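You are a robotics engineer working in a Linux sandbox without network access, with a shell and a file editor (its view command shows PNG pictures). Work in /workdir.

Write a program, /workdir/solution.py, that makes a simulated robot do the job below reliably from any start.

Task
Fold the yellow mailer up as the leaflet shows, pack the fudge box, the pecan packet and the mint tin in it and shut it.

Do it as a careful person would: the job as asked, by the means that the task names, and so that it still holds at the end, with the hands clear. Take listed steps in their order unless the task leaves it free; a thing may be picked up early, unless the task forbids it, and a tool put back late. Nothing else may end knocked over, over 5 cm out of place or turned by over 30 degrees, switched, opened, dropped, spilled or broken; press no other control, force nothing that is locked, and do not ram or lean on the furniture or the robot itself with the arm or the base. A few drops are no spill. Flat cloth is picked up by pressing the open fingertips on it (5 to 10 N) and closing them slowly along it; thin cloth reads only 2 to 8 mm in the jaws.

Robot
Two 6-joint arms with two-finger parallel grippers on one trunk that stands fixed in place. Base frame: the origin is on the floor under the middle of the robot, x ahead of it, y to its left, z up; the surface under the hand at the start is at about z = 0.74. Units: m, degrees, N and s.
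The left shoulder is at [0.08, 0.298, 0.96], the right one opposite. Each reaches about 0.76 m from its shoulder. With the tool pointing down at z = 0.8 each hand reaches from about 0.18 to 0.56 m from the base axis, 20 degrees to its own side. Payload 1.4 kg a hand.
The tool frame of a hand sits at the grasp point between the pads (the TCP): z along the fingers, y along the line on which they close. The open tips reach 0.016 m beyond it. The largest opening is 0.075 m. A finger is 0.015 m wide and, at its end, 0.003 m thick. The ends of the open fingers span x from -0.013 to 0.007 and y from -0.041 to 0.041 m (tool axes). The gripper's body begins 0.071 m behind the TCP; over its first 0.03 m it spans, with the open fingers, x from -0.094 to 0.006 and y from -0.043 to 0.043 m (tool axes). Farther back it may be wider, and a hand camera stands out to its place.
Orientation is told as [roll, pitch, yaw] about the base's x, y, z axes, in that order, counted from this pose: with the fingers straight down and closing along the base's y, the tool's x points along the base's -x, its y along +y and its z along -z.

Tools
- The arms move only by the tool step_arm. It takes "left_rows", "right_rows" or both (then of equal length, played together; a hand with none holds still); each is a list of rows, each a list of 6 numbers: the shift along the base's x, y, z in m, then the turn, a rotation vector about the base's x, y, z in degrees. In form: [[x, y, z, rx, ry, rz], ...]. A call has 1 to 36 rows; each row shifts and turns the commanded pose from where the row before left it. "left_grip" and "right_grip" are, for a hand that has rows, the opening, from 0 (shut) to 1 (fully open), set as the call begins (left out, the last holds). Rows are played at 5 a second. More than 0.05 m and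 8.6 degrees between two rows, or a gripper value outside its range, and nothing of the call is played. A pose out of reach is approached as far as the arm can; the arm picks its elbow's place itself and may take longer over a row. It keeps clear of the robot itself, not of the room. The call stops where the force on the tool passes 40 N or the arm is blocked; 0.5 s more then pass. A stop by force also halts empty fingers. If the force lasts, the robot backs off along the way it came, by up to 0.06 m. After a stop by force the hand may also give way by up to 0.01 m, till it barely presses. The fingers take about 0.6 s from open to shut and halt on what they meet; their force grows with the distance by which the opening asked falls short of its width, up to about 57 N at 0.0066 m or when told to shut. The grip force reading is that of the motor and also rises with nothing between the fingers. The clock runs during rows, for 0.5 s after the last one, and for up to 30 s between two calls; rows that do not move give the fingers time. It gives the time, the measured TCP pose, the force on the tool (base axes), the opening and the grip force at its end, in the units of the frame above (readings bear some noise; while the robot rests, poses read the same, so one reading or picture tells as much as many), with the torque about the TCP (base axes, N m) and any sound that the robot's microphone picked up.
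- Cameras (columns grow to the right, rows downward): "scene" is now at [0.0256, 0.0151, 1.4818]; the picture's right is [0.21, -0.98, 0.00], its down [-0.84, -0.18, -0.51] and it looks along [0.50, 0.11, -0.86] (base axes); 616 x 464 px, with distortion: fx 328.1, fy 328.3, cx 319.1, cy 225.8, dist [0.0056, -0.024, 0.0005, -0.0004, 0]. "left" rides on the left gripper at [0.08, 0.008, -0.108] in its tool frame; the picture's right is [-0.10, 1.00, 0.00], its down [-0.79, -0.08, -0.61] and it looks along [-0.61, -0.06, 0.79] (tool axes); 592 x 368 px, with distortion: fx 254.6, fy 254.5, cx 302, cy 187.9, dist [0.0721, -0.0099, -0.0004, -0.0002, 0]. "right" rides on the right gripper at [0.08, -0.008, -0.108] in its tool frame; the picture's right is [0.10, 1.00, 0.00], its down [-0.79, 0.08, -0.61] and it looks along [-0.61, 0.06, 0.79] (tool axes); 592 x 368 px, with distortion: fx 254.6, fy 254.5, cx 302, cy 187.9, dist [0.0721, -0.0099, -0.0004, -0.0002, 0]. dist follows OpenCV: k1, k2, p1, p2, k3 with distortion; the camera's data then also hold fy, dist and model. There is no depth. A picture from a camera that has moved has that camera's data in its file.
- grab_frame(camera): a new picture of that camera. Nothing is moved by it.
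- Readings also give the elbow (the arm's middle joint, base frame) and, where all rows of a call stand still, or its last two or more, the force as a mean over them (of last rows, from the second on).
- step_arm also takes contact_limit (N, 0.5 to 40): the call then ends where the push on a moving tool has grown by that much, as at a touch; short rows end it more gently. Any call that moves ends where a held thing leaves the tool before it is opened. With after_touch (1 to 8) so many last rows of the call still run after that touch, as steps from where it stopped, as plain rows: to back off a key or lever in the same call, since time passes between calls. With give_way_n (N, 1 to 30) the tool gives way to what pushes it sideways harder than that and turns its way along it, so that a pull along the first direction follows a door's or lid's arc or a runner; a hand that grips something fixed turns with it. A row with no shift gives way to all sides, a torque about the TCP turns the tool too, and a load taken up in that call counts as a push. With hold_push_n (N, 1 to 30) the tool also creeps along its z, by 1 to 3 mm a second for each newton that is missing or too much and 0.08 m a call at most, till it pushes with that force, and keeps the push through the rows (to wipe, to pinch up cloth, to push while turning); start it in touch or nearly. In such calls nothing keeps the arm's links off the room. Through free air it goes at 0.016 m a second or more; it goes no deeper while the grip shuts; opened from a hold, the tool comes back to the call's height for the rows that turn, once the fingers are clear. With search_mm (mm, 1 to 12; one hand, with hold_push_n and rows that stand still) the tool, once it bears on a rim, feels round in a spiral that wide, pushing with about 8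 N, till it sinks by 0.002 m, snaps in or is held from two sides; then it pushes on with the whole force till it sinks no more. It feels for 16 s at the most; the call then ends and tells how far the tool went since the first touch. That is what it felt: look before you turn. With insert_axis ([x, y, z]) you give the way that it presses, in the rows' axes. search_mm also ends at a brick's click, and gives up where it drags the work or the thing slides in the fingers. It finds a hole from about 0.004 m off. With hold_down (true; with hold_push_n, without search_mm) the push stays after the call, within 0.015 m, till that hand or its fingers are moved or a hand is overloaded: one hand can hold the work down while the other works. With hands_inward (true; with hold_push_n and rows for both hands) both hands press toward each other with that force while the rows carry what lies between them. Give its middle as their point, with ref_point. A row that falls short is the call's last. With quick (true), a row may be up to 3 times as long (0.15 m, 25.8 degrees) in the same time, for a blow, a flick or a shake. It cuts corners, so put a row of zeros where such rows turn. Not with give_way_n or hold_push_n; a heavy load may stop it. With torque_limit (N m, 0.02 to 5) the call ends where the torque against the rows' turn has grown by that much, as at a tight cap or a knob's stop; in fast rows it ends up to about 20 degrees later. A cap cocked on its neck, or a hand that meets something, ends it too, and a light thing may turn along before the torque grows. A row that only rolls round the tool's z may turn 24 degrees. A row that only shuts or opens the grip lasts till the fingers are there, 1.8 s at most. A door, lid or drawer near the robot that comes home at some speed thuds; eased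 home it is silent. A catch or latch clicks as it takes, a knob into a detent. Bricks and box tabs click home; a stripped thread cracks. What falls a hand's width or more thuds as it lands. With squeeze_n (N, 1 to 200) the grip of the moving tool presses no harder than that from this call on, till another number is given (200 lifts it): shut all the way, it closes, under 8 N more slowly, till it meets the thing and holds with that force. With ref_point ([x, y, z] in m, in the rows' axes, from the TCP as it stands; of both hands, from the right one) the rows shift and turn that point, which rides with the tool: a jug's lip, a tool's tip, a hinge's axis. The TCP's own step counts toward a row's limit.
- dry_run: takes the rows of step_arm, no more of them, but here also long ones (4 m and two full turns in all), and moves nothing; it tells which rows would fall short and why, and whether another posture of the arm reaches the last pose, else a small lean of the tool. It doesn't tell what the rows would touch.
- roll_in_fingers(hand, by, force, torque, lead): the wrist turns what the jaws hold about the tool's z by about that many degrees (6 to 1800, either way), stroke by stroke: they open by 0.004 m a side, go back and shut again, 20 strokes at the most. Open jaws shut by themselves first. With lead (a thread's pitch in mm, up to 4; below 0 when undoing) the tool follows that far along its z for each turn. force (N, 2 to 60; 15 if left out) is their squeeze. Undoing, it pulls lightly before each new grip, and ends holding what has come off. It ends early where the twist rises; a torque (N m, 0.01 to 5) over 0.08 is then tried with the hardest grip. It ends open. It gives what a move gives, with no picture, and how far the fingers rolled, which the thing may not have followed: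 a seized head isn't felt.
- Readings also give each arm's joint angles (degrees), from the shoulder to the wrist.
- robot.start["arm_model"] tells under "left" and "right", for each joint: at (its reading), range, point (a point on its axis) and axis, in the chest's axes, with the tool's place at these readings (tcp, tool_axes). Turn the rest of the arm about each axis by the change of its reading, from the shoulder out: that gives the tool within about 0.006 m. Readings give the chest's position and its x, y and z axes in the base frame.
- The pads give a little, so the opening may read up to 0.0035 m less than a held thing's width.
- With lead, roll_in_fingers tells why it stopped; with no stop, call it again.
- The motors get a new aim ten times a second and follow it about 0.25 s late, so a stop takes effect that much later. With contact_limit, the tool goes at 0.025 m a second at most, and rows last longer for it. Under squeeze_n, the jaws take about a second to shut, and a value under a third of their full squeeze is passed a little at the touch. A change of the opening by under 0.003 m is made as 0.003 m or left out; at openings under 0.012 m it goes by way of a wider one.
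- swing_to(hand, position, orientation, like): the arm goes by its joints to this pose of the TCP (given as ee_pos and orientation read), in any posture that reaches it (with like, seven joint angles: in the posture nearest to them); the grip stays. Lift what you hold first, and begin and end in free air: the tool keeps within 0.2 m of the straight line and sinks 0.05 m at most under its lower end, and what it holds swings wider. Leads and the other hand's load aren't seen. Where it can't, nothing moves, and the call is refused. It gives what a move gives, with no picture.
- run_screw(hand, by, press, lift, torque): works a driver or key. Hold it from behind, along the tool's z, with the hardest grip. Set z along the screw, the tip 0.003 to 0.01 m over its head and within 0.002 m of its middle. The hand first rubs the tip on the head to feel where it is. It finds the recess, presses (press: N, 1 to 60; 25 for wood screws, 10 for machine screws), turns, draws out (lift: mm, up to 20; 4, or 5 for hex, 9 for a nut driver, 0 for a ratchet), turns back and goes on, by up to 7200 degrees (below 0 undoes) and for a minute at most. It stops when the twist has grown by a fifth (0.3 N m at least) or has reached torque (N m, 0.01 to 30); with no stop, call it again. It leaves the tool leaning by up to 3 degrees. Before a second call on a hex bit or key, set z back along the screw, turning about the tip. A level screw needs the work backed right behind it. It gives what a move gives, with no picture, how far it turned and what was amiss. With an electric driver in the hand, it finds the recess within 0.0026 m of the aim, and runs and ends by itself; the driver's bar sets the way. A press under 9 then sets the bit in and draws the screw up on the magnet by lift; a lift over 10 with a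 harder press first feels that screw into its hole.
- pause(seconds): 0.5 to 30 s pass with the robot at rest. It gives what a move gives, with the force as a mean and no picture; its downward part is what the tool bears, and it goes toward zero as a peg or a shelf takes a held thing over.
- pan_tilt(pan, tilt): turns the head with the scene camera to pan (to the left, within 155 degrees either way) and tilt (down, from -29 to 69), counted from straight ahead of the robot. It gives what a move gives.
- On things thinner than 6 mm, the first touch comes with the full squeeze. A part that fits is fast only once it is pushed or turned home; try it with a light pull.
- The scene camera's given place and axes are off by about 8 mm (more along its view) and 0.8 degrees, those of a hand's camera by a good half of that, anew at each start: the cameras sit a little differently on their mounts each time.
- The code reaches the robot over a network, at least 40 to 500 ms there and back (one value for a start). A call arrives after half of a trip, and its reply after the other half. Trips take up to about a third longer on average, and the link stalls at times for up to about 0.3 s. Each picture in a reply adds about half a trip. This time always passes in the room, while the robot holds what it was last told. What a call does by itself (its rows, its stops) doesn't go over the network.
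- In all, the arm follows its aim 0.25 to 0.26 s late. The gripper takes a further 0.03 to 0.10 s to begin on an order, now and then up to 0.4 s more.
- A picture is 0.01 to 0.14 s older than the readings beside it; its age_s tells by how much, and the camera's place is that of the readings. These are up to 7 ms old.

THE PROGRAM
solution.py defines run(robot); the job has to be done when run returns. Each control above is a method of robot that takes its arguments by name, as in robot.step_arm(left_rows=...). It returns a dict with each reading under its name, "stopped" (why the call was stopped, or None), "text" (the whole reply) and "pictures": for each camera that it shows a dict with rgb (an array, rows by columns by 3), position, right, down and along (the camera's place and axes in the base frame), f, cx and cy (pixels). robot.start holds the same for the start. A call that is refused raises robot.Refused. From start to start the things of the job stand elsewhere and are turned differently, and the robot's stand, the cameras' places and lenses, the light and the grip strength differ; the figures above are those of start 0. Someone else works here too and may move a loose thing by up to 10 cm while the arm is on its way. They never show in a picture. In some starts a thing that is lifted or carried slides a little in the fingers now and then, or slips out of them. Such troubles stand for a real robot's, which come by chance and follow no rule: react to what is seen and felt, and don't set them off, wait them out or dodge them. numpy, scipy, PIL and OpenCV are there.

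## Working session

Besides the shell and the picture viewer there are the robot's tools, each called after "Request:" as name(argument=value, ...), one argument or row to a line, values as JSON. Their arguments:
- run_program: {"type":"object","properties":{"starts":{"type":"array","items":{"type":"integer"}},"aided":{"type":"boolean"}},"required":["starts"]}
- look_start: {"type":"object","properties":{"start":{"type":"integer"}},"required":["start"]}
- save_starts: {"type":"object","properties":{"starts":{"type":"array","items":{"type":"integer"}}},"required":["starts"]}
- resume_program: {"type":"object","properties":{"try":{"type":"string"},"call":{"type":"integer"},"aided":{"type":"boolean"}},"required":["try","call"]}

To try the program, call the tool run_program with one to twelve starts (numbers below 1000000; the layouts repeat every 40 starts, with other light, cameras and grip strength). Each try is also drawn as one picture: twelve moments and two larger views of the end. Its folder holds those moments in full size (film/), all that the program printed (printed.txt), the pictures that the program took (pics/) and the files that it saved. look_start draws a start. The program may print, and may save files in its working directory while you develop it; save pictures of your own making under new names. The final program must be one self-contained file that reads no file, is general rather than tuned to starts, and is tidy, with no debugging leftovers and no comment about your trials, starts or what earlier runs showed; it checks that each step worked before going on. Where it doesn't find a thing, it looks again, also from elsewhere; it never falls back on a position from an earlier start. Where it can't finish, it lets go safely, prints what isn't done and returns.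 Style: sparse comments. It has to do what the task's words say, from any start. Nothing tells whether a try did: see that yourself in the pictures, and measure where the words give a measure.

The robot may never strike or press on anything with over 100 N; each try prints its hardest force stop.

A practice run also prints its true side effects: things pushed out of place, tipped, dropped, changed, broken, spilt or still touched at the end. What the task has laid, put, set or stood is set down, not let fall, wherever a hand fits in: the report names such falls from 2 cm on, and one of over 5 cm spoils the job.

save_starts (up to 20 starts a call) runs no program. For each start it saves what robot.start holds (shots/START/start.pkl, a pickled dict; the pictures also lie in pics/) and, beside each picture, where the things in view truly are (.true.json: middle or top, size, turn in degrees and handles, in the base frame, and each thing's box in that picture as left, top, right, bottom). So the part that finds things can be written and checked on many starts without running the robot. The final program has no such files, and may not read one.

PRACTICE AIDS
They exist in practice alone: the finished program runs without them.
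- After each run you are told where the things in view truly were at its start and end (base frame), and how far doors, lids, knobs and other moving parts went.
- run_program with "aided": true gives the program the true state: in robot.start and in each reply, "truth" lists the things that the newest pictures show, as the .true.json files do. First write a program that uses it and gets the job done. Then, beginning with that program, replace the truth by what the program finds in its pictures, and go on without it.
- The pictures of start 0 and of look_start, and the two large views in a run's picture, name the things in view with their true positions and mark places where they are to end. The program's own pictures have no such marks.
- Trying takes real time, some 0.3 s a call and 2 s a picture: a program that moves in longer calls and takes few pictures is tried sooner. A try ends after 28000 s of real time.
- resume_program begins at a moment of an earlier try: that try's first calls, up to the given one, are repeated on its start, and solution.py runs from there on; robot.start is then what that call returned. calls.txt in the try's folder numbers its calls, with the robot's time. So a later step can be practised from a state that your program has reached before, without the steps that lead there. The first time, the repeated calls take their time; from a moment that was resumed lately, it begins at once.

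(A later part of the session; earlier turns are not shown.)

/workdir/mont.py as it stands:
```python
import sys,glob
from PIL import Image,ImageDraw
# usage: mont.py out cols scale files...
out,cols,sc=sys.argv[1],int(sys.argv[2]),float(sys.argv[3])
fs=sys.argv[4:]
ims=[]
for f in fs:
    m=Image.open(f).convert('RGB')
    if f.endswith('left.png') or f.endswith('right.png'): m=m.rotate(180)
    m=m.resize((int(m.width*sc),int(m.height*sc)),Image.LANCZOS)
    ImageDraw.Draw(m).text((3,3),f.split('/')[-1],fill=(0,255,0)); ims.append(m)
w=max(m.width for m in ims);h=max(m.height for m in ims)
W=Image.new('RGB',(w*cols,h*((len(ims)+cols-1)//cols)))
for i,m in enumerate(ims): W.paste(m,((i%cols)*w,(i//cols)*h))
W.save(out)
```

View /workdir/tmp/a.png

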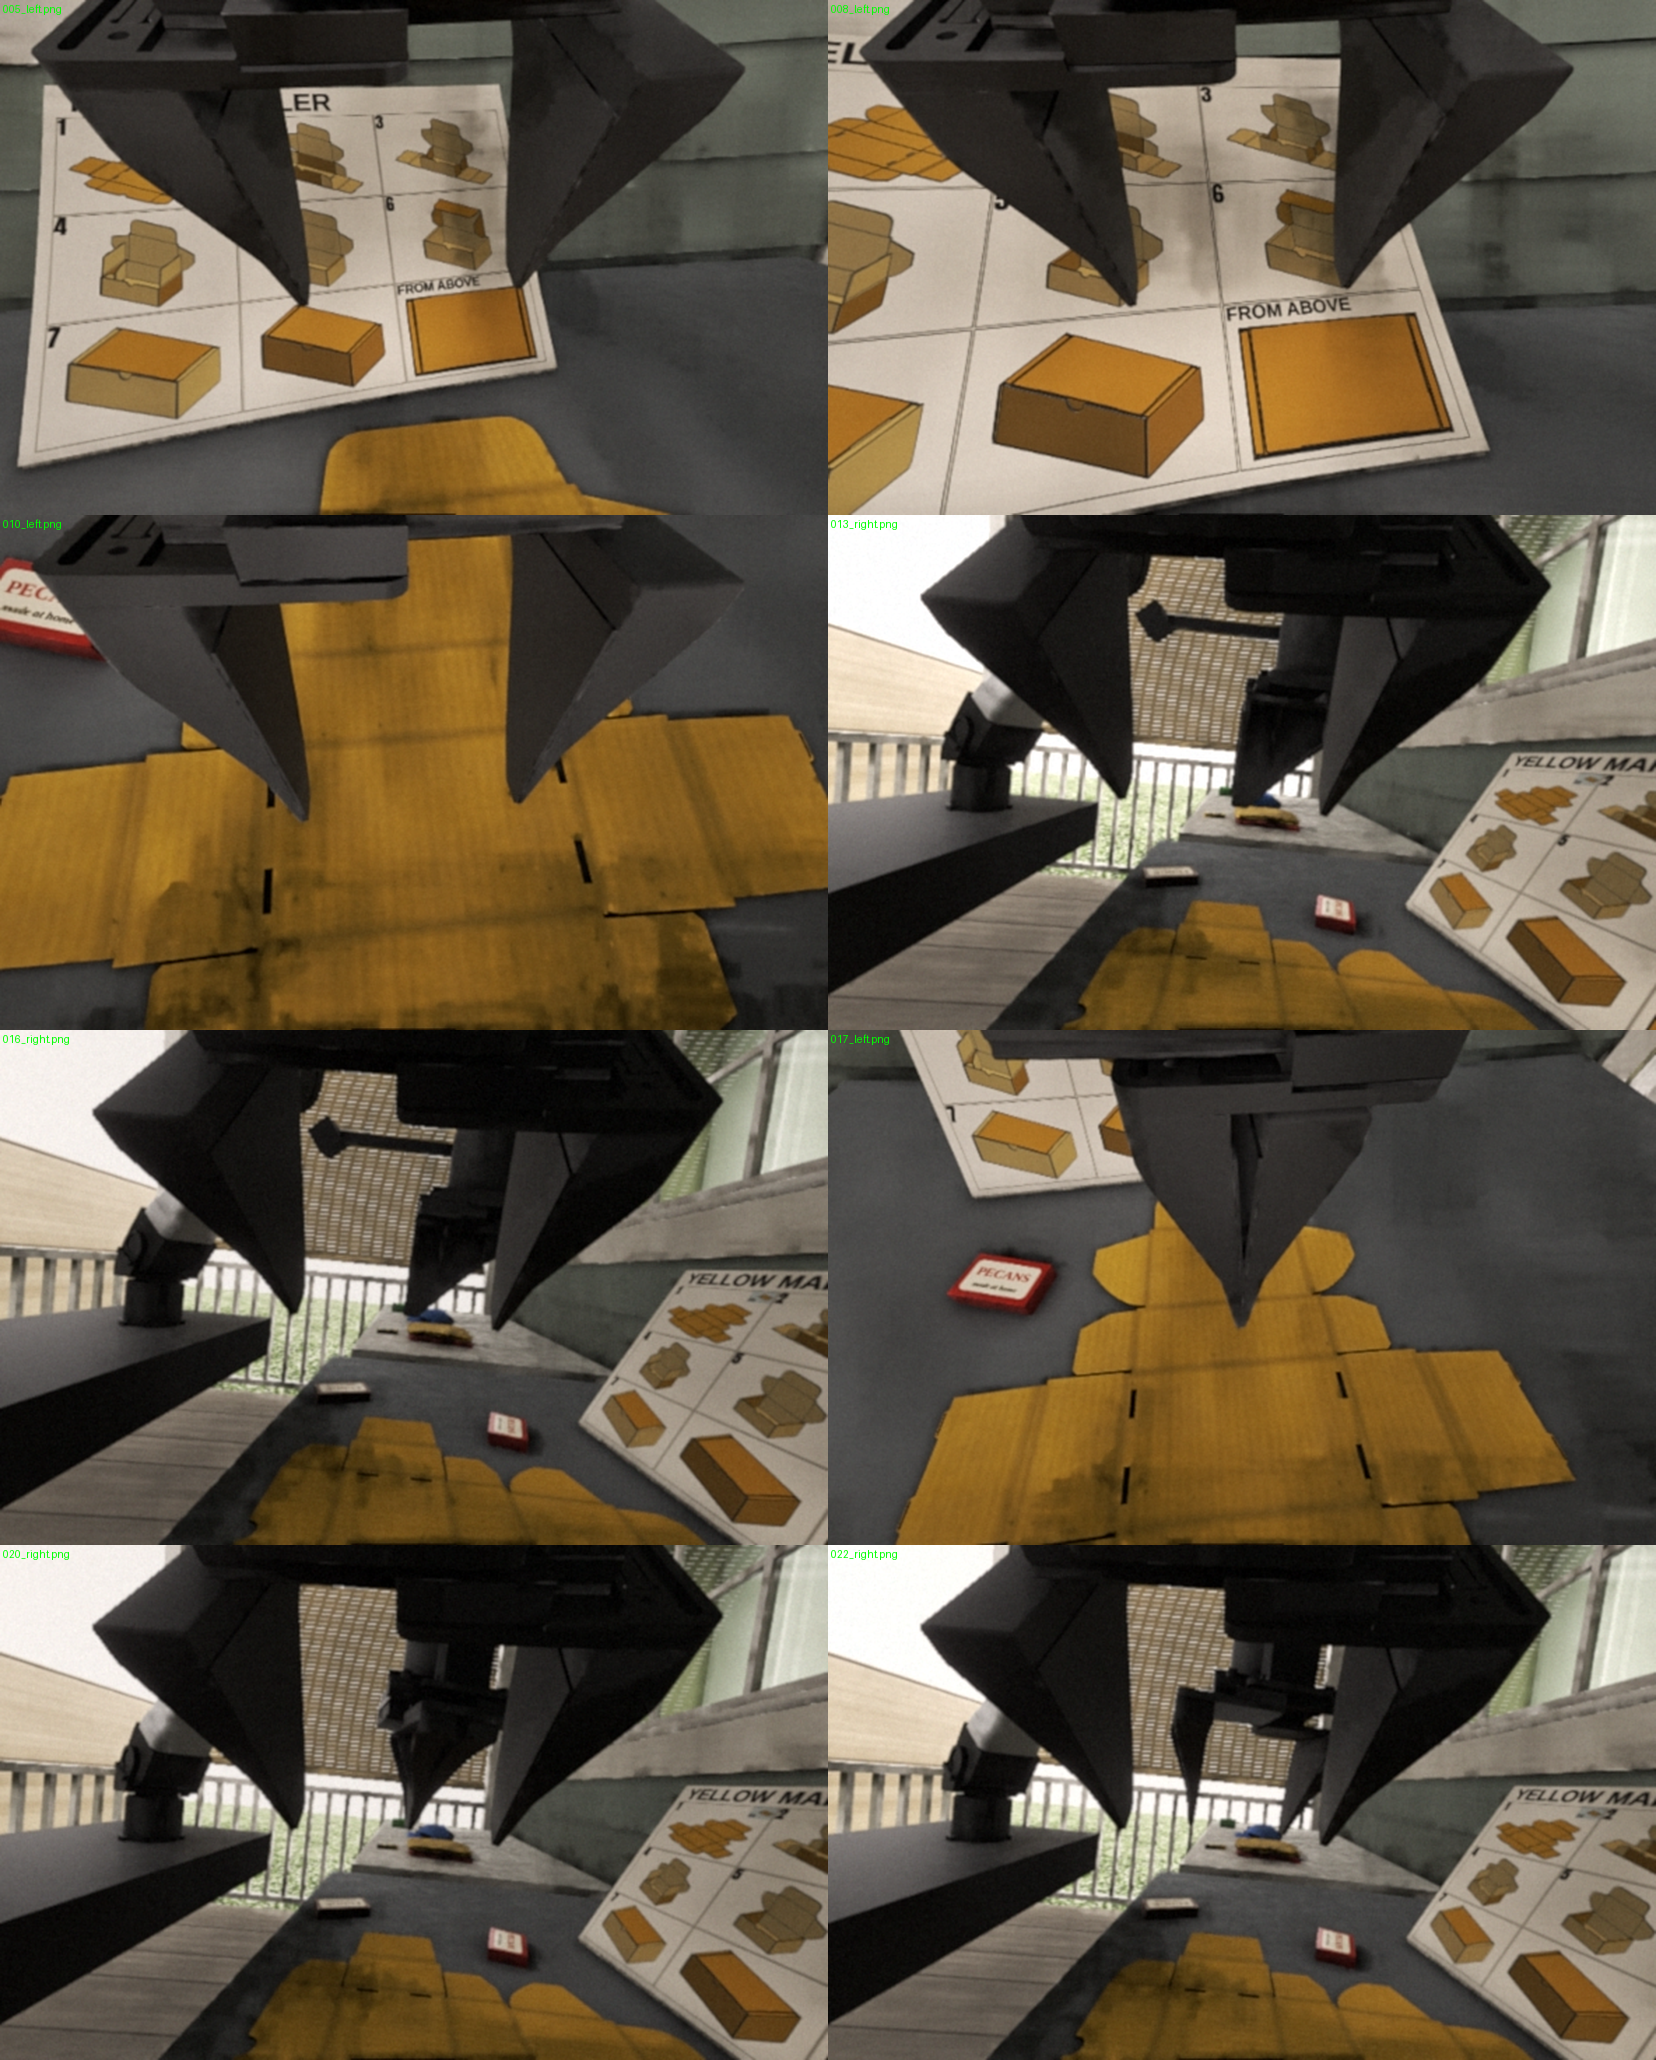

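```bash
cd /workdir; cat > dev.py <<'E'
import numpy as np, time, json, pickle, os
from scipy.spatial.transform import Rotation as Rot
np.set_printoptions(precision=4,suppress=True,linewidth=200)
R0=np.diag([-1.,1,-1])
H=('left','right')
def ori2R(o): return Rot.from_euler('xyz',o,degrees=True).as_matrix()@R0
def R2ori(R): return Rot.from_matrix(R@R0).as_euler('xyz',degrees=True)
def rv(R): return Rot.from_matrix(R).as_rotvec(degrees=True)
def rot(axis,deg): return Rot.from_rotvec(np.array(axis,float)/np.linalg.norm(axis)*np.radians(deg)).as_matrix()
X,Y,Z=np.eye(3)
TIP=np.array([-0.002,0,0.016])
SH={'front wall':'F','back wall':'B','left front ear':'lfe','right front ear':'rfe','left back ear':'lbe','right back ear':'rbe','left outer wall':'lo','left wall top':'lt','left inner wall':'li','right outer wall':'ro','right wall top':'rt','right inner wall':'ri','lid':'L','left lid wing':'lw','right lid wing':'rw','tuck flap':'T'}
def tsum(r):
    s=''
    T={t['name']:t for t in r.get('truth',[])}
    m=T.get('yellow mailer')
    if m: s+=f"M{m['centre']} y{m['yaw']:.0f} t{m['tilt']} "
    for n,k in SH.items():
        t=T.get('yellow mailer '+n)
        if t and abs(t['now'])>=1: s+=f"{k}={t['now']:.0f} "
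    return s
class Bot:
    def __init__(s,robot):
        s.r=robot; s.last=robot.start; s.n=0
        s.cmd={h:s.pose(h) for h in H}
    def pose(s,h): return [np.array(s.last[h+'_ee_pos']),ori2R(s.last[h+'_orientation'])]
    def tip(s,h,t=TIP):
        p,R=s.pose(h); return p+R@t
    def ctip(s,h,t=TIP):
        p,R=s.cmd[h]; return p+R@t
    def show(s,tag,hs=H):
        r=s.last
        o=f"[{s.n}] {tag} "
        for h in hs:
            o+=f"{h[0]}tip{np.round(s.tip(h)*1000,1)} d{np.round((s.ctip(h)-s.tip(h))*1000,1)} F{r[h+'_force']} "
        ex=[l for l in r['text'].split('\n') if not l.startswith(('time','left_','right_','chest','head','left joints','right joints'))]
        print(o,'|',tsum(r),'|',r['stopped'] or '',' '.join(ex))
    def path(s,tag='',step=.03,rstep=7,**kw):
        # kw[h]=list of (tip,R) waypoints
        hs=[h for h in H if h in kw]
        W={h:kw.pop(h) for h in hs}
        for h in hs:
            if isinstance(W[h],tuple): W[h]=[W[h]]
        rows={h:[] for h in hs}
        cur={h:[s.ctip(h),s.cmd[h][1]] for h in hs}
        poses={h:[] for h in hs}
        for i in range(max(len(W[h]) for h in hs)):
            n=1;tg={}
            for h in hs:
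                p,R=W[h][min(i,len(W[h])-1)]
                p=cur[h][0] if p is None else np.array(p,float); R=cur[h][1] if R is None else R
                tg[h]=(p,R)
                n=max(n,int(np.ceil(np.linalg.norm(p-cur[h][0])/step)),int(np.ceil(np.linalg.norm(rv(R@cur[h][1].T))/rstep)))
            for h in hs:
                p,R=tg[h]; w=rv(R@cur[h][1].T)
                for k in range(1,n+1):
                    Rk=Rot.from_rotvec(w*k/n,degrees=True).as_matrix()@cur[h][1]
                    poses[h].append((cur[h][0]+(p-cur[h][0])*k/n-Rk@TIP,Rk))
                cur[h]=[p,R]
        N=len(poses[hs[0]])
        for a in range(0,N,36):
            args=dict(kw)
            for h in hs:
                rr=[]
                for p,R in poses[h][a:a+36]:
                    rr.append([float(x) for x in list(p-s.cmd[h][0])+list(rv(R@s.cmd[h][1].T))]); s.cmd[h]=[p,R]
                args[h+'_rows']=rr
            s.last=s.r.step_arm(**args); s.n+=1
            if s.last['stopped']:
                for h in hs: s.cmd[h]=s.pose(h)
                break
        s.show(tag,hs)
        return s.last
    def settle(s,h,p,R=None,it=2,tag='settle'):
        for i in range(it):
            e=np.array(p)-s.tip(h)
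            Rc=s.cmd[h][1]
            if R is not None: Rc=R@s.pose(h)[1].T@Rc
            if np.linalg.norm(e)<.001: break
            s.path(tag,**{h:(s.ctip(h)+e,Rc)})
    def pic(s,c):
        r=s.r.grab_frame(camera=c); s.n+=1
        if 'truth' in r: print(f'[{s.n}] pic',c,tsum(r))
        return r['pictures'][c]
    def pause(s,t):
        s.last=s.r.pause(seconds=t); s.n+=1; s.show('pause',())
E
cat > solution.py <<'E'
import sys; sys.path.insert(0,'/workdir')
from dev import *
def run(robot):
    b=Bot(robot)
    D=ori2R([0,0,0])
    b.path('away',left=([0.3,0.3,0.95],D),right=([0.25,-0.3,0.95],D),left_grip=0,right_grip=0)
    b.pic('scene')
    Rv=ori2R([0,30,0])
    for p in ([0.40,0.11,0.92],[0.56,0.11,0.88],[0.42,0.25,0.84]):
        b.path('view',left=(p,Rv)); b.pic('left')
    RL=rot(X,-35)@D
    b.path('up',left=([0.397,0.35,0.80],RL),right=([0.40,0.05,0.80],rot(X,20)@D))
    b.pic('scene');b.pic('right');b.pic('left')
    b.path('down',right=([0.40,0.05,0.72],None),contact_limit=5)
    b.path('still',right=(None,None))
    b.path('press',right=(b.ctip('right')-[0,0,.005],None))
    b.settle('left',[0.397,0.35,0.765])
    b.path('down',left=(b.ctip('left')-[0,0,.05],None),contact_limit=3)
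    b.pic('left')
    b.path('still',left=(None,None))
    for i in range(6):
        b.path('slide',left=(b.ctip('left')-[0,0.004,0],None))
    b.pic('left')
    for i in range(6):
        b.path('lift',left=(b.ctip('left')+[0,-0.002,0.005],None))
    b.pic('left');b.pic('scene')
E
```

```text
(no output)
```

Request:
run_program(
  starts=[0],
  aided=true,
)

```text
start 0: the program ran to its end; ended at 35 s after 35 calls; force stops 0; side effects: care box is still touched; picture: runs/004_start0/film.png
truly, at the start (base frame, m): yellow mailer middle [0.4, 0.108, 0.741], turned -89.0 degrees; fudge box middle [0.301, 0.407, 0.749], turned -158.0 degrees; yellow mailer inside top [0.404, 0.108, 0.743], turned -89.0 degrees; pecan packet middle [0.553, 0.327, 0.748], turned -106.0 degrees; mint tin middle [0.438, -0.321, 0.748], turned 178.0 degrees; yellow mailer right front ear middle [0.317, -0.007, 0.741], turned to -0.0 degrees (shut 90.0, open 0.0); yellow mailer left front ear middle [0.313, 0.22, 0.741], turned to -0.0 degrees (shut 90.0, open 0.0); yellow mailer right outer wall middle [0.402, -0.018, 0.741], turned to -0.0 degrees (shut 90.0, open 0.0); yellow mailer front wall middle [0.314, 0.106, 0.741], turned to 0.0 degrees (shut 90.0, open 0.0); yellow mailer right wall top middle [0.403, -0.054, 0.741], turned to 0.0 degrees (shut 90.0, open 0.0); yellow mailer left wall top middle [0.398, 0.27, 0.741], turned to 0.0 degrees (shut 90.0, open 0.0); yellow mailer right inner wall middle [0.403, -0.089, 0.741], turned to 0.0 degrees (shut 90.0, open 0.0); yellow mailer left inner wall middle [0.397, 0.305, 0.741], turned to 0.0 degrees (shut 90.0, open 0.0); yellow mailer left outer wall middle [0.398, 0.234, 0.741], turned to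 -0.0 degrees (shut 90.0, open 0.0); yellow mailer left back ear middle [0.483, 0.223, 0.741], turned to 0.0 degrees (shut 90.0, open 0.0); yellow mailer right back ear middle [0.487, -0.004, 0.741], turned to 0.0 degrees (shut 90.0, open 0.0)
truly, at the end (base frame, m): yellow mailer middle [0.401, 0.107, 0.741], turned -89.0 degrees; fudge box middle [0.301, 0.407, 0.749], turned -158.0 degrees; yellow mailer inside top [0.405, 0.107, 0.743], turned -89.0 degrees; pecan packet middle [0.553, 0.327, 0.748], turned -106.0 degrees; yellow mailer left inner wall middle [0.397, 0.304, 0.742], turned to 0.0 degrees (shut 90.0, open 0.0); yellow mailer left wall top middle [0.398, 0.269, 0.742], turned to -0.0 degrees (shut 90.0, open 0.0); yellow mailer right outer wall middle [0.403, -0.019, 0.741], turned to 0.0 degrees (shut 90.0, open 0.0); yellow mailer left outer wall middle [0.398, 0.233, 0.742], turned to 0.0 degrees (shut 90.0, open 0.0); yellow mailer front wall middle [0.314, 0.106, 0.742], turned to 0.1 degrees (shut 90.0, open 0.0); yellow mailer back wall middle [0.487, 0.109, 0.741], turned to -0.0 degrees (shut 90.0, open 0.0); yellow mailer right back ear middle [0.488, -0.005, 0.742], turned to 0.0 degrees (shut 90.0, open 0.0); yellow mailer right front ear middle [0.318, -0.008, 0.742], turned to 0.0 degrees (shut 90.0, open 0.0); yellow mailer right wall top middle [0.404, -0.055, 0.742], turned to 0.0 degrees (shut 90.0, open 0.0); yellow mailer left front ear middle [0.313, 0.219, 0.742], turned to -0.0 degrees (shut 90.0, open 0.0); yellow mailer right inner wall middle [0.404, -0.09, 0.742], turned to -0.0 degrees (shut 90.0, open 0.0); yellow mailer left back ear middle [0.484, 0.223, 0.742], turned to 0.0 degrees (shut 90.0, open 0.0)
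truly, parts that move: yellow mailer right front ear turns from 90 (shut) to 0 (open) degrees: -0 at the start, -0 to -0 on the way, 0 at the end; yellow mailer left front ear turns from 90 (shut) to 0 (open) degrees: -0 at the start, -0 to -0 on the way, -0 at the end; yellow mailer right outer wall turns from 90 (shut) to 0 (open) degrees: -0 at the start, -0 to -0 on the way, 0 at the end; yellow mailer front wall turns from 90 (shut) to 0 (open) degrees: 0 at the start, 0 to 0.1 on the way, 0.1 at the end; yellow mailer right wall top turns from 90 (shut) to 0 (open) degrees: 0 at the start, 0 to 0 on the way, 0 at the end; yellow mailer left wall top turns from 90 (shut) to 0 (open) degrees: 0 at the start, 0 to 0 on the way, -0 at the end; yellow mailer right inner wall turns from 90 (shut) to 0 (open) degrees: 0 at the start, 0 to 0 on the way, -0 at the end; yellow mailer left inner wall turns from 90 (shut) to 0 (open) degrees: 0 at the start, 0 to 0 on the way, 0 at the end
.741] y-89 t0  |  
[14] still rtip[408.5  52.8 740.9] d[ -8.5  -2.8 -20.9] F[-0.2, -0.7, 4.7]  | M[0.401, 0.109, 0.741] y-89 t0  |  
[15] press rtip[407.9  53.6 740.6] d[ -7.9  -3.6 -25.6] F[-0.9, -1.9, 5.6]  | M[0.401, 0.109, 0.741] y-89 t0  |  
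[16] settle ltip[392.7 351.4 767.1] d[207.6 -96.5 -52.5] F[-0.9, -0.8, 0.7]  | M[0.401, 0.11, 0.741] y-89 t0  |  
[17] settle ltip[398.1 350.5 765.4] d[206.5 -97.  -52.9] F[-0.7, -0.7, 0.8]  | M[0.401, 0.11, 0.741] y-89 t0  |  
[18] down ltip[399.3 351.9 740.9] d[0. 0. 0.] F[-0.4, 0.3, 1.7]  | M[0.401, 0.11, 0.741] y-89 t0  | stopped in row 2 (left hand): the force on the tool changed by as much as was asked; the commanded pose now lies on the row's line, as far along as the tool got stopped in row 2 (left hand): the force on the tool changed by as much as was asked; the commanded pose now lies on the row's line, as far along as the tool got
[19] pic left M[0.401, 0.11, 0.741] y-89 t0 
[20] still ltip[399.3 351.9 740.9] d[0. 0. 0.] F[-1.2, 0.3, 1.0]  | M[0.401, 0.11, 0.741] y-89 t0  |  
[21] slide ltip[399.5 351.1 741. ] d[-0.2 -3.2 -0.1] F[0.5, 1.8, 2.0]  | M[0.401, 0.11, 0.741] y-89 t0  |  
[22] slide ltip[399.7 350.6 740.9] d[-0.4 -6.8 -0. ] F[0.0, 4.0, 2.9]  | M[0.401, 0.11, 0.741] y-89 t0  |  
[23] slide ltip[400.4 349.3 741. ] d[-1.1 -9.5 -0. ] F[-0.5, 5.3, 4.4]  | M[0.401, 0.11, 0.741] y-89 t0  |  
[24] slide ltip[401.3 346.9 740.8] d[ -1.9 -11.1   0.1] F[-0.7, 2.9, 3.0]  | M[0.401, 0.11, 0.741] y-89 t0  |  
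[25] slide ltip[402.  344.7 740.9] d[ -2.7 -12.8   0. ] F[0.2, 4.0, 1.4]  | M[0.401, 0.11, 0.741] y-89 t0  |  
[26] slide ltip[402.9 341.8 741. ] d[ -3.6 -13.9  -0. ] F[-0.2, 7.6, 4.6]  | M[0.401, 0.11, 0.741] y-89 t0  |  
[27] pic left M[0.401, 0.11, 0.741] y-89 t0 
[28] lift ltip[402.6 339.  741.2] d[ -3.3 -13.1   4.8] F[0.6, 4.3, 1.8]  | M[0.401, 0.11, 0.741] y-89 t0  |  
[29] lift ltip[402.8 337.3 741.5] d[ -3.5 -13.4   9.4] F[1.4, 2.9, 0.1]  | M[0.401, 0.108, 0.741] y-89 t0  |  
[30] lift ltip[401.2 326.6 747.3] d[-1.8 -4.7  8.7] F[1.0, 0.1, -0.1]  | M[0.401, 0.107, 0.741] y-89 t0  |  
[31] lift ltip[400.  324.6 751.4] d[-0.7 -4.7  9.6] F[1.2, 1.0, -0.8]  | M[0.401, 0.107, 0.741] y-89 t0  |  
[32] lift ltip[401.  323.1 756.5] d[-1.6 -5.2  9.5] F[1.8, 1.1, -0.2]  | M[0.401, 0.107, 0.741] y-89 t0  |  
[33] lift ltip[400.8 320.7 761.5] d[-1.5 -4.8  9.4] F[1.0, 1.7, -1.1]  | M[0.401, 0.107, 0.741] y-89 t0  |  
[34] pic left M[0.401, 0.107, 0.741] y-89 t0 
[35] pic scene M[0.401, 0.107, 0.741] y-89 t0
```

```bash
cd /workdir; P=runs/004_start0/pics; head -16 runs/004_start0/printed.txt | cut -c1-330; ls $P/*.png | tr '\n' ' '; python3 mont.py tmp/a.png 3 1 $(ls $P/*.png | tail -n +4)
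```

```text
[1] away ltip[298.9 299.5 955.6] d[ 1.1  0.5 -5.6] F[0.0, -0.5, 1.4] rtip[ 248.8 -300.   949.4] d[ 1.2 -0.   0.6] F[0.3, -0.3, 0.5]  | M[0.4, 0.108, 0.741] y-89 t0  |  
[2] pic scene M[0.4, 0.108, 0.741] y-89 t0 
[3] view ltip[352.5 206.1 933.1] d[ 47.5 -96.1 -13.1] F[-1.9, 0.9, -0.7]  | M[0.4, 0.108, 0.741] y-89 t0  |  left hand out of reach, approached as far as the arm can: row 5 (row 5: joint 4 at its end (1 is at the shoulder); short by 0.025 m and 4.0 degrees)
[4] pic left M[0.4, 0.108, 0.741] y-89 t0 
[5] view ltip[357.8 205.4 932.8] d[202.2 -95.4 -52.8] F[-1.5, 0.8, 0.0]  | M[0.4, 0.108, 0.741] y-89 t0  |  left hand out of reach, approached as far as the arm can: row 1 (row 1: joint 4 at its end (1 is at the shoulder); short by 0.019 m and 0.0 degrees)
[6] pic left M[0.4, 0.108, 0.741] y-89 t0 
[7] view ltip[216.3 339.6 890.4] d[203.7 -89.6 -50.4] F[0.7, 0.1, 0.6]  | M[0.4, 0.108, 0.741] y-89 t0  |  
[8] pic left M[0.4, 0.108, 0.741] y-89 t0 
[9] up ltip[192.5 446.3 849. ] d[204.5 -96.3 -49. ] F[0.2, -1.1, 0.0] rtip[400.9  44.2 803.3] d[-0.9  5.8 -3.3] F[-2.3, -1.0, 0.6]  | M[0.4, 0.108, 0.741] y-89 t0  |  
[10] pic scene M[0.4, 0.108, 0.741] y-89 t0 
[11] pic right M[0.4, 0.108, 0.741] y-89 t0 
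[12] pic left M[0.4, 0.108, 0.741] y-89 t0 
[13] down rtip[408.5  52.5 741. ] d[ -8.5  -2.5 -21. ] F[-0.1, -0.6, 3.2]  | M[0.4, 0.109, 0.741] y-89 t0  |  
[14] still rtip[408.5  52.8 740.9] d[ -8.5  -2.8 -20.9] F[-0.2, -0.7, 4.7]  | M[0.401, 0.109, 0.741] y-89 t0  |  
[15] press rtip[407.9  53.6 740.6] d[ -7.9  -3.6 -25.6] F[-0.9, -1.9, 5.6]  | M[0.401, 0.109, 0.741] y-89 t0  |  
[16] settle ltip[392.7 351.4 767.1] d[207.6 -96.5 -52.5] F[-0.9, -0.8, 0.7]  | M[0.401, 0.11, 0.741] y-89 t0  |  
runs/004_start0/pics/000_left.png runs/004_start0/pics/000_right.png runs/004_start0/pics/000_scene.png runs/004_start0/pics/002_scene.png runs/004_start0/pics/004_left.png runs/004_start0/pics/006_left.png runs/004_start0/pics/009_left.png runs/004_start0/pics/011_scene.png runs/004_start0/pics/012_right.png runs/004_start0/pics/013_left.png runs/004_start0/pics/022_left.png runs/004_start0/pics/031_left.png runs/004_start0/pics/039_left.png runs/004_start0/pics/040_scene.png 
```

View /workdir/tmp/a.png

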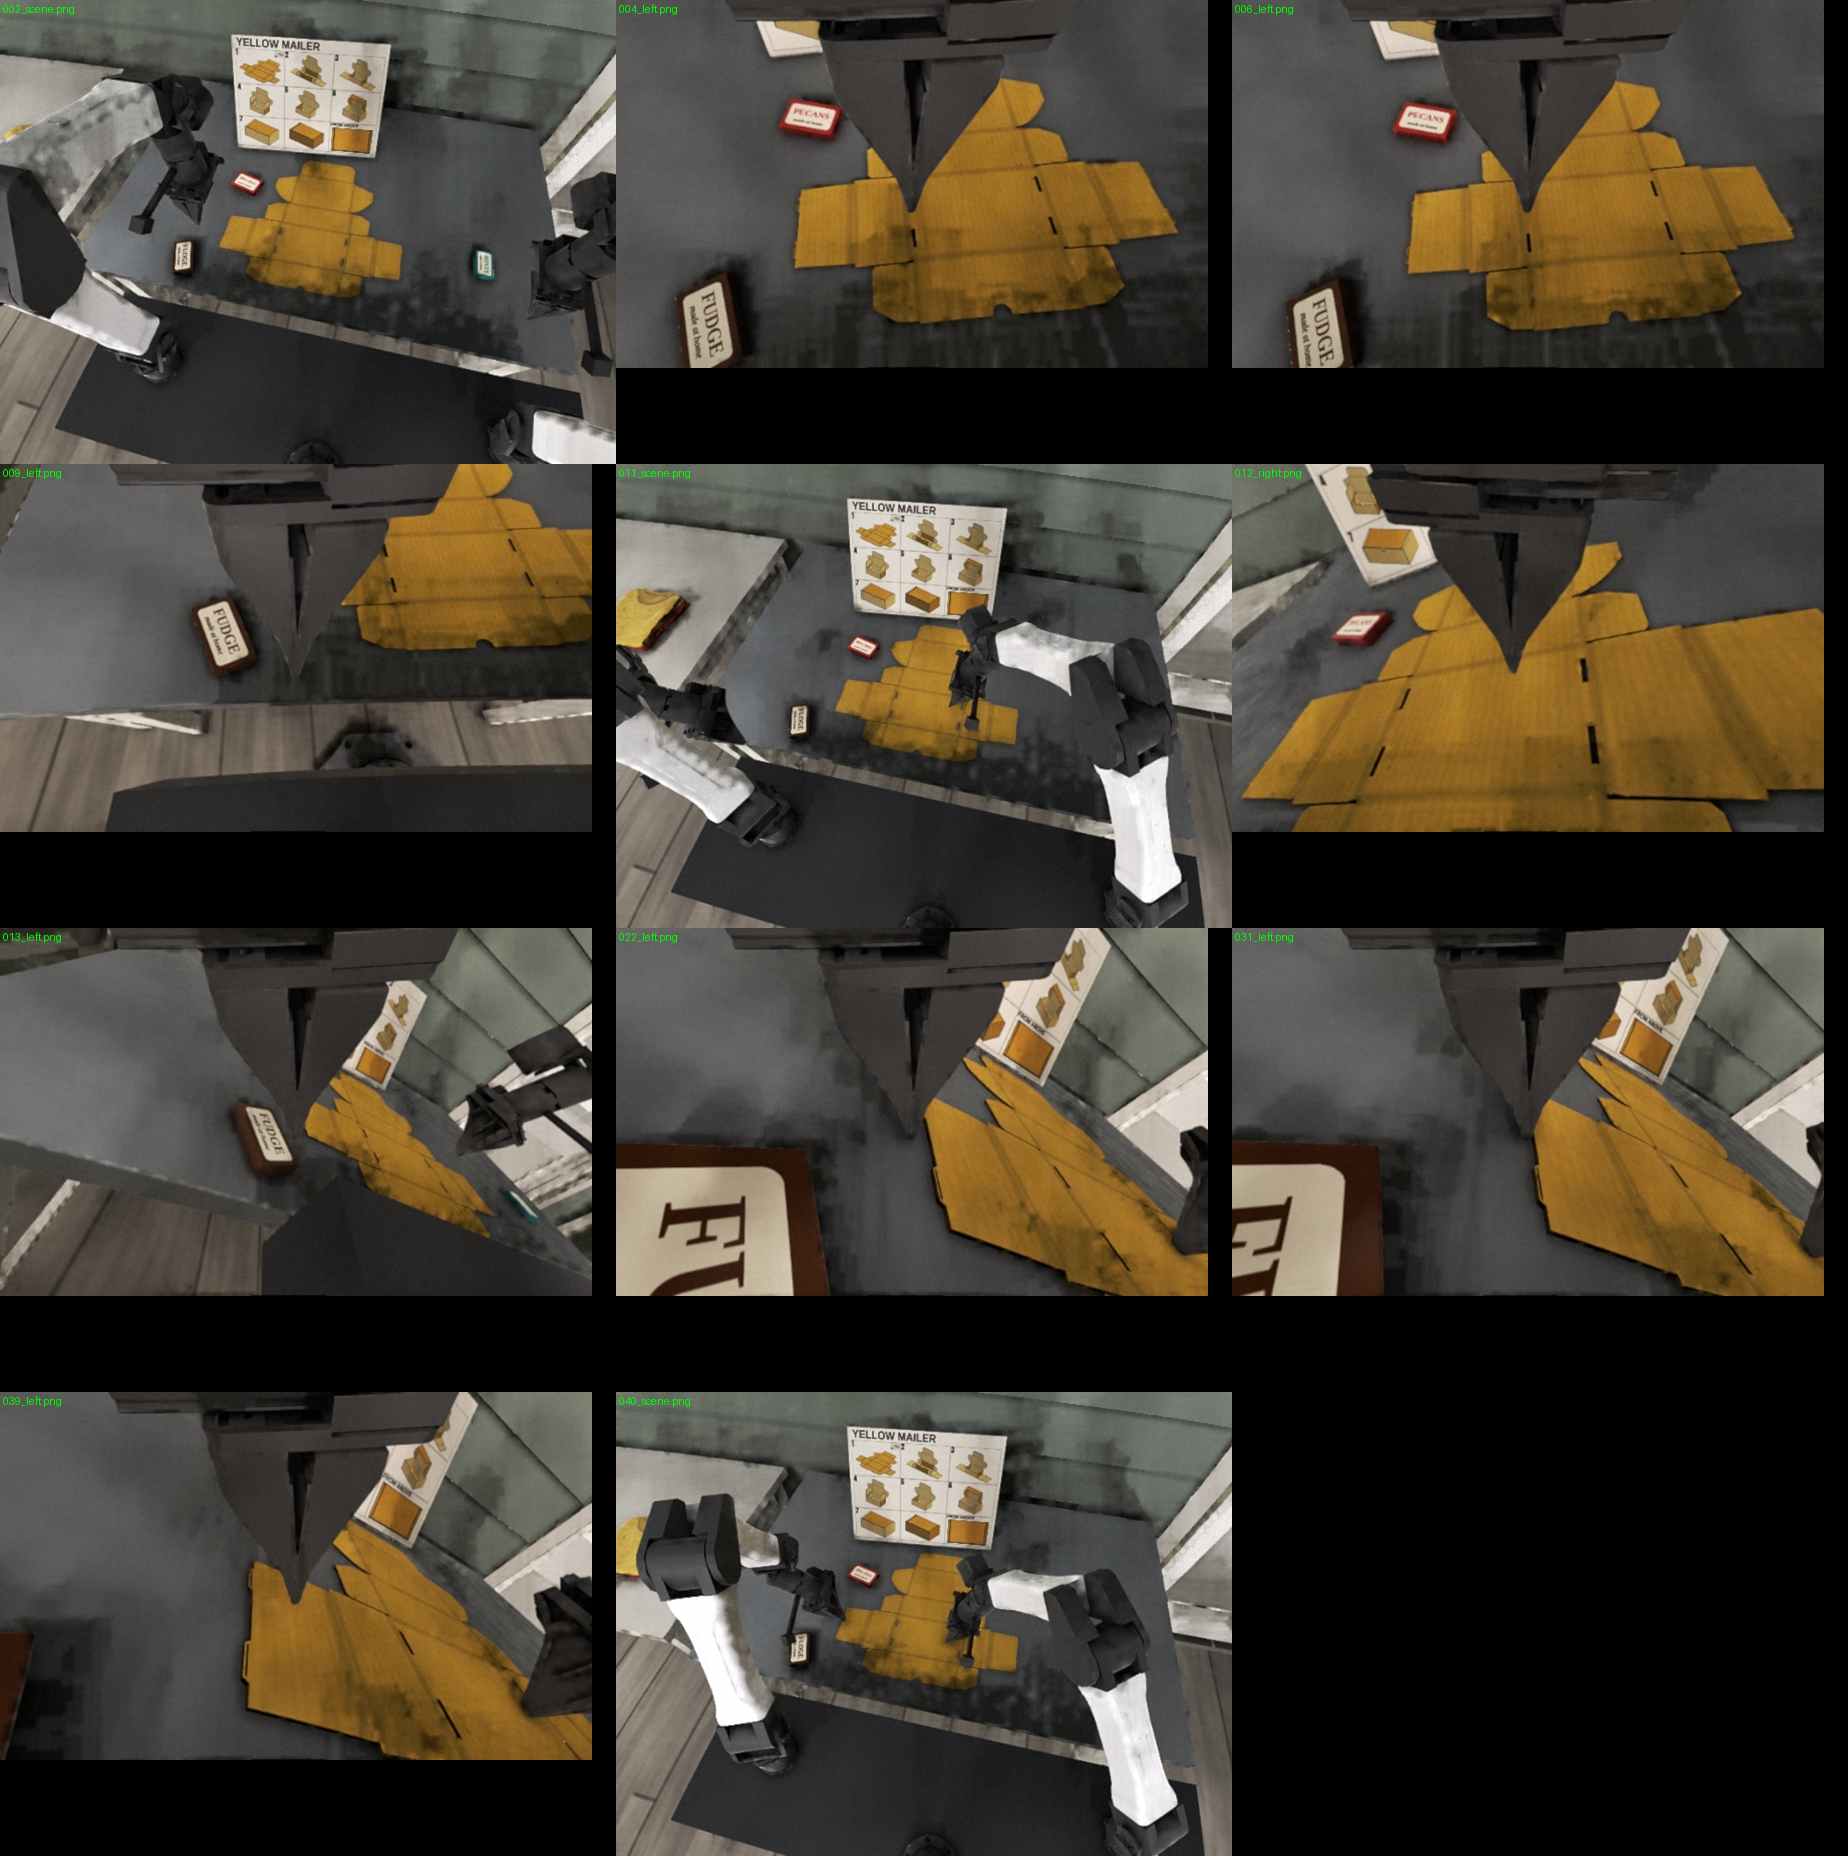

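```bash
cd /workdir; cat > kin.py <<'E'
import numpy as np
from scipy.spatial.transform import Rotation as Rot
J=[0,1,3,4,5,6]
def rod(a,t):
    K=np.array([[0,-a[2],a[1]],[a[2],0,-a[0]],[-a[1],a[0],0]])
    return np.eye(3)+np.sin(t)*K+(1-np.cos(t))*K@K
def logR(R):
    v=np.array([R[2,1]-R[1,2],R[0,2]-R[2,0],R[1,0]-R[0,1]])/2
    s=np.linalg.norm(v);c=(np.trace(R)-1)/2
    if s<1e-9: return v
    return v*np.arctan2(s,c)/s
class Kin:
    def __init__(s,start,h):
        m=start['arm_model'][h]; C=np.array(start['chest axes']).T; o=np.array(start['chest position'])
        s.q0=np.radians(np.array(m['at'])[J]); s.lim=np.radians(np.array(m['range'])[J])
        s.pt=np.array(m['point'])[J]@C.T+o; a=np.array(m['axis'])[J]@C.T; s.ax=a/np.linalg.norm(a,axis=1)[:,None]
        s.p0=C@np.array(m['tcp'])+o; s.R0=Rot.from_matrix(C@np.array(m['tool_axes']).T).as_matrix()
    def fk(s,q,full=False):
        R=np.eye(3);t=np.zeros(3);A=[];P=[]
        for i in range(6):
            A.append(R@s.ax[i]);P.append(R@s.pt[i]+t)
            Ri=rod(s.ax[i],q[i]-s.q0[i]); t=R@(s.pt[i]-Ri@s.pt[i])+t; R=R@Ri
        p=R@s.p0+t
        if full: return p,R@s.R0,np.array(A),np.array(P)
        return p,R@s.R0
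    def jac(s,q):
        p,R,A,P=s.fk(q,True); return np.vstack([np.cross(A,p-P).T,A.T])
    def ik(s,p,R,q,lim=True):
        q=np.array(q,float)
        for it in range(60):
            pc,Rc,A,P=s.fk(q,True); e=np.r_[p-pc,.2*logR(R@Rc.T)]
            if e@e<1e-11: break
            Jm=np.vstack([np.cross(A,pc-P).T,.2*A.T])
            d=np.linalg.solve(Jm.T@Jm+1e-5*np.eye(6),Jm.T@e); d*=min(1,.4/np.abs(d).max())
            q=q+d
            if lim: q=np.clip(q,s.lim[:,0],s.lim[:,1])
        return q,np.linalg.norm(e)
E
python3 - <<'E'
import re
s=open('/workdir/dev.py').read()
s=s.replace("class Bot:","from kin import *\nclass Bot:")
s=s.replace("""        s.cmd={h:s.pose(h) for h in H}
""","""        s.cmd={h:s.pose(h) for h in H}
        s.log=open('log.pkl','wb')
        if resume:
            for e in readlog(resume[0]):
                if e['n']<=resume[1]: s.cmd=e['cmd']; s.K=e['K']; s.n=e['n']; s.last=e['r']; pickle.dump(e,s.log)
            s.n=resume[1]
        else: s.K={h:Kin(robot.start,h) for h in H}; s.rec(None)
    def rec(s,args):
        pickle.dump(dict(n=s.n,cmd=s.cmd,K=s.K,args=args,r={k:v for k,v in s.last.items() if k!='pictures'}),s.log); s.log.flush()
    def q(s,h): return np.radians(np.array(s.last[h+'_joint angles'])[J])
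""").replace("def __init__(s,robot):","def __init__(s,robot,resume=None):")
s=s.replace("class Bot:","""def readlog(d):
    import glob
    f=open(glob.glob(f'/workdir/runs/{d}*/log.pkl')[0],'rb'); o=[]
    while True:
        try: o.append(pickle.load(f))
        except EOFError: return o
class Bot:""")
s=s.replace("""        N=len(poses[hs[0]])
""","""        N=len(poses[hs[0]])
        for h in hs:
            q=s.q(h)
            for p,R in poses[h]:
                q,e=s.K[h].ik(p,R,q)
                if e>1e-3: raise RuntimeError(f'unreachable {tag} {h} {p} {np.degrees(q)}')
""")
s=s.replace("""            args=dict(kw)
""","""            args=dict(kw); prev={h:[s.cmd[h]]+poses[h][a:a+36] for h in hs}
""")
s=s.replace("""                for h in hs: s.cmd[h]=s.pose(h)
                break
""","""                import re
                k=int(re.search(r'row (\\d+)',s.last['stopped']).group(1))
                for h in hs:
                    (p0,Ra),(p1,Rb)=prev[h][k-1],prev[h][k]; d=p1-p0
                    if d@d>1e-10:
                        u=(s.pose(h)[0]-p0)@d/(d@d); s.cmd[h]=[p0+u*d,Rot.from_rotvec(rv(Rb@Ra.T)*np.clip(u,0,1),degrees=True).as_matrix()@Ra]
                    else: s.cmd[h]=[p0,Ra]
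                s.rec(args); break
            s.rec(args)
""")
s=s.replace("print(o,'|',tsum(r),'|',r['stopped'] or '',' '.join(ex))","print(o,'|',tsum(r),'|',' '.join(ex)[:130])")
s=s.replace("s.show('pause',())","s.rec('pause'); s.show('pause',())")
open('/workdir/dev.py','w').write(s)
E
cat > solution.py <<'E'
import sys; sys.path.insert(0,'/workdir')
from dev import *
import io,contextlib
def run(robot):
    b=Bot(robot)
    D=ori2R([0,0,0]); rng=np.random.default_rng(0)
    with contextlib.redirect_stdout(io.StringIO()):
        b.path('away',left=([0.35,0.25,0.85],D),right=([0.35,-0.25,0.85],D),left_grip=0,right_grip=0)
        for i in range(10):
            t={h:(np.array([rng.uniform(.3,.5),sg*rng.uniform(.12,.3),rng.uniform(.8,.86)]),ori2R([rng.uniform(-30,30),rng.uniform(-40,0),rng.uniform(-40,40)])) for h,sg in zip(H,(1,-1))}
            try:
                b.path('go',**t)
                b.path('still',left=(None,None),right=(None,None))
                b.pause(2)
                d=rng.normal(size=3); d/=np.linalg.norm(d)
                for k in range(5): b.path('small',**{h:(b.ctip(h)+d*.003,None) for h in H})
                for k in range(5): b.path('small',**{h:(b.ctip(h)-d*.003,None) for h in H})
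            except RuntimeError as e: print(e,file=sys.stderr)
E
```

```text
(no output)
```

Request:
run_program(
  starts=[0],
)

```text
start 0: the program ran to its end; ended at 146 s after 131 calls; force stops 0; side effects: none; picture: runs/005_start0/film.png
truly, at the start (base frame, m): yellow mailer middle [0.4, 0.108, 0.741], turned -89.0 degrees; fudge box middle [0.301, 0.407, 0.749], turned -158.0 degrees; yellow mailer inside top [0.404, 0.108, 0.743], turned -89.0 degrees; pecan packet middle [0.553, 0.327, 0.748], turned -106.0 degrees; mint tin middle [0.438, -0.321, 0.748], turned 178.0 degrees; yellow mailer right front ear middle [0.317, -0.007, 0.741], turned to -0.0 degrees (shut 90.0, open 0.0); yellow mailer left front ear middle [0.313, 0.22, 0.741], turned to -0.0 degrees (shut 90.0, open 0.0); yellow mailer right outer wall middle [0.402, -0.018, 0.741], turned to -0.0 degrees (shut 90.0, open 0.0); yellow mailer front wall middle [0.314, 0.106, 0.741], turned to 0.0 degrees (shut 90.0, open 0.0); yellow mailer right wall top middle [0.403, -0.054, 0.741], turned to 0.0 degrees (shut 90.0, open 0.0); yellow mailer left wall top middle [0.398, 0.27, 0.741], turned to 0.0 degrees (shut 90.0, open 0.0); yellow mailer right inner wall middle [0.403, -0.089, 0.741], turned to 0.0 degrees (shut 90.0, open 0.0); yellow mailer left inner wall middle [0.397, 0.305, 0.741], turned to 0.0 degrees (shut 90.0, open 0.0); yellow mailer left outer wall middle [0.398, 0.234, 0.741], turned to -0.0 degrees (shut 90.0, open 0.0); yellow mailer left back ear middle [0.483, 0.223, 0.741], turned to 0.0 degrees (shut 90.0, open 0.0); yellow mailer right back ear middle [0.487, -0.004, 0.741], turned to 0.0 degrees (shut 90.0, open 0.0)
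truly, at the end (base frame, m): yellow mailer middle [0.4, 0.108, 0.741], turned -89.0 degrees; fudge box middle [0.301, 0.407, 0.749], turned -158.0 degrees; yellow mailer inside top [0.404, 0.108, 0.743], turned -89.0 degrees; pecan packet middle [0.553, 0.327, 0.748], turned -106.0 degrees; mint tin middle [0.438, -0.321, 0.748], turned 178.0 degrees; yellow mailer left wall top middle [0.398, 0.27, 0.741], turned to 0.0 degrees (shut 90.0, open 0.0); yellow mailer left inner wall middle [0.397, 0.305, 0.741], turned to 0.0 degrees (shut 90.0, open 0.0); yellow mailer left outer wall middle [0.398, 0.234, 0.741], turned to -0.0 degrees (shut 90.0, open 0.0); yellow mailer left back ear middle [0.483, 0.223, 0.741], turned to 0.0 degrees (shut 90.0, open 0.0); yellow mailer left front ear middle [0.313, 0.22, 0.741], turned to -0.0 degrees (shut 90.0, open 0.0); yellow mailer right inner wall middle [0.403, -0.089, 0.741], turned to 0.0 degrees (shut 90.0, open 0.0); yellow mailer right wall top middle [0.403, -0.054, 0.741], turned to 0.0 degrees (shut 90.0, open 0.0); yellow mailer left lid wing middle [0.57, 0.217, 0.741], turned to 0.0 degrees (shut 90.0, open 0.0); yellow mailer right front ear middle [0.317, -0.007, 0.741], turned to -0.0 degrees (shut 90.0, open 0.0); yellow mailer back wall middle [0.487, 0.109, 0.741], turned to -0.0 degrees (shut 90.0, open 0.0); yellow mailer right outer wall middle [0.402, -0.018, 0.741], turned to -0.0 degrees (shut 90.0, open 0.0)
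truly, parts that move: yellow mailer right front ear turns from 90 (shut) to 0 (open) degrees: -0 at the start, -0 to -0 on the way, -0 at the end; yellow mailer left front ear turns from 90 (shut) to 0 (open) degrees: -0 at the start, -0 to -0 on the way, -0 at the end; yellow mailer right outer wall turns from 90 (shut) to 0 (open) degrees: -0 at the start, -0 to -0 on the way, -0 at the end; yellow mailer front wall turns from 90 (shut) to 0 (open) degrees: 0 at the start, 0 to 0 on the way, 0 at the end; yellow mailer right wall top turns from 90 (shut) to 0 (open) degrees: 0 at the start, 0 to 0 on the way, 0 at the end; yellow mailer left wall top turns from 90 (shut) to 0 (open) degrees: 0 at the start, 0 to 0 on the way, 0 at the end; yellow mailer right inner wall turns from 90 (shut) to 0 (open) degrees: 0 at the start, 0 to 0 on the way, 0 at the end; yellow mailer left inner wall turns from 90 (shut) to 0 (open) degrees: 0 at the start, 0 to 0 on the way, 0 at the end
```

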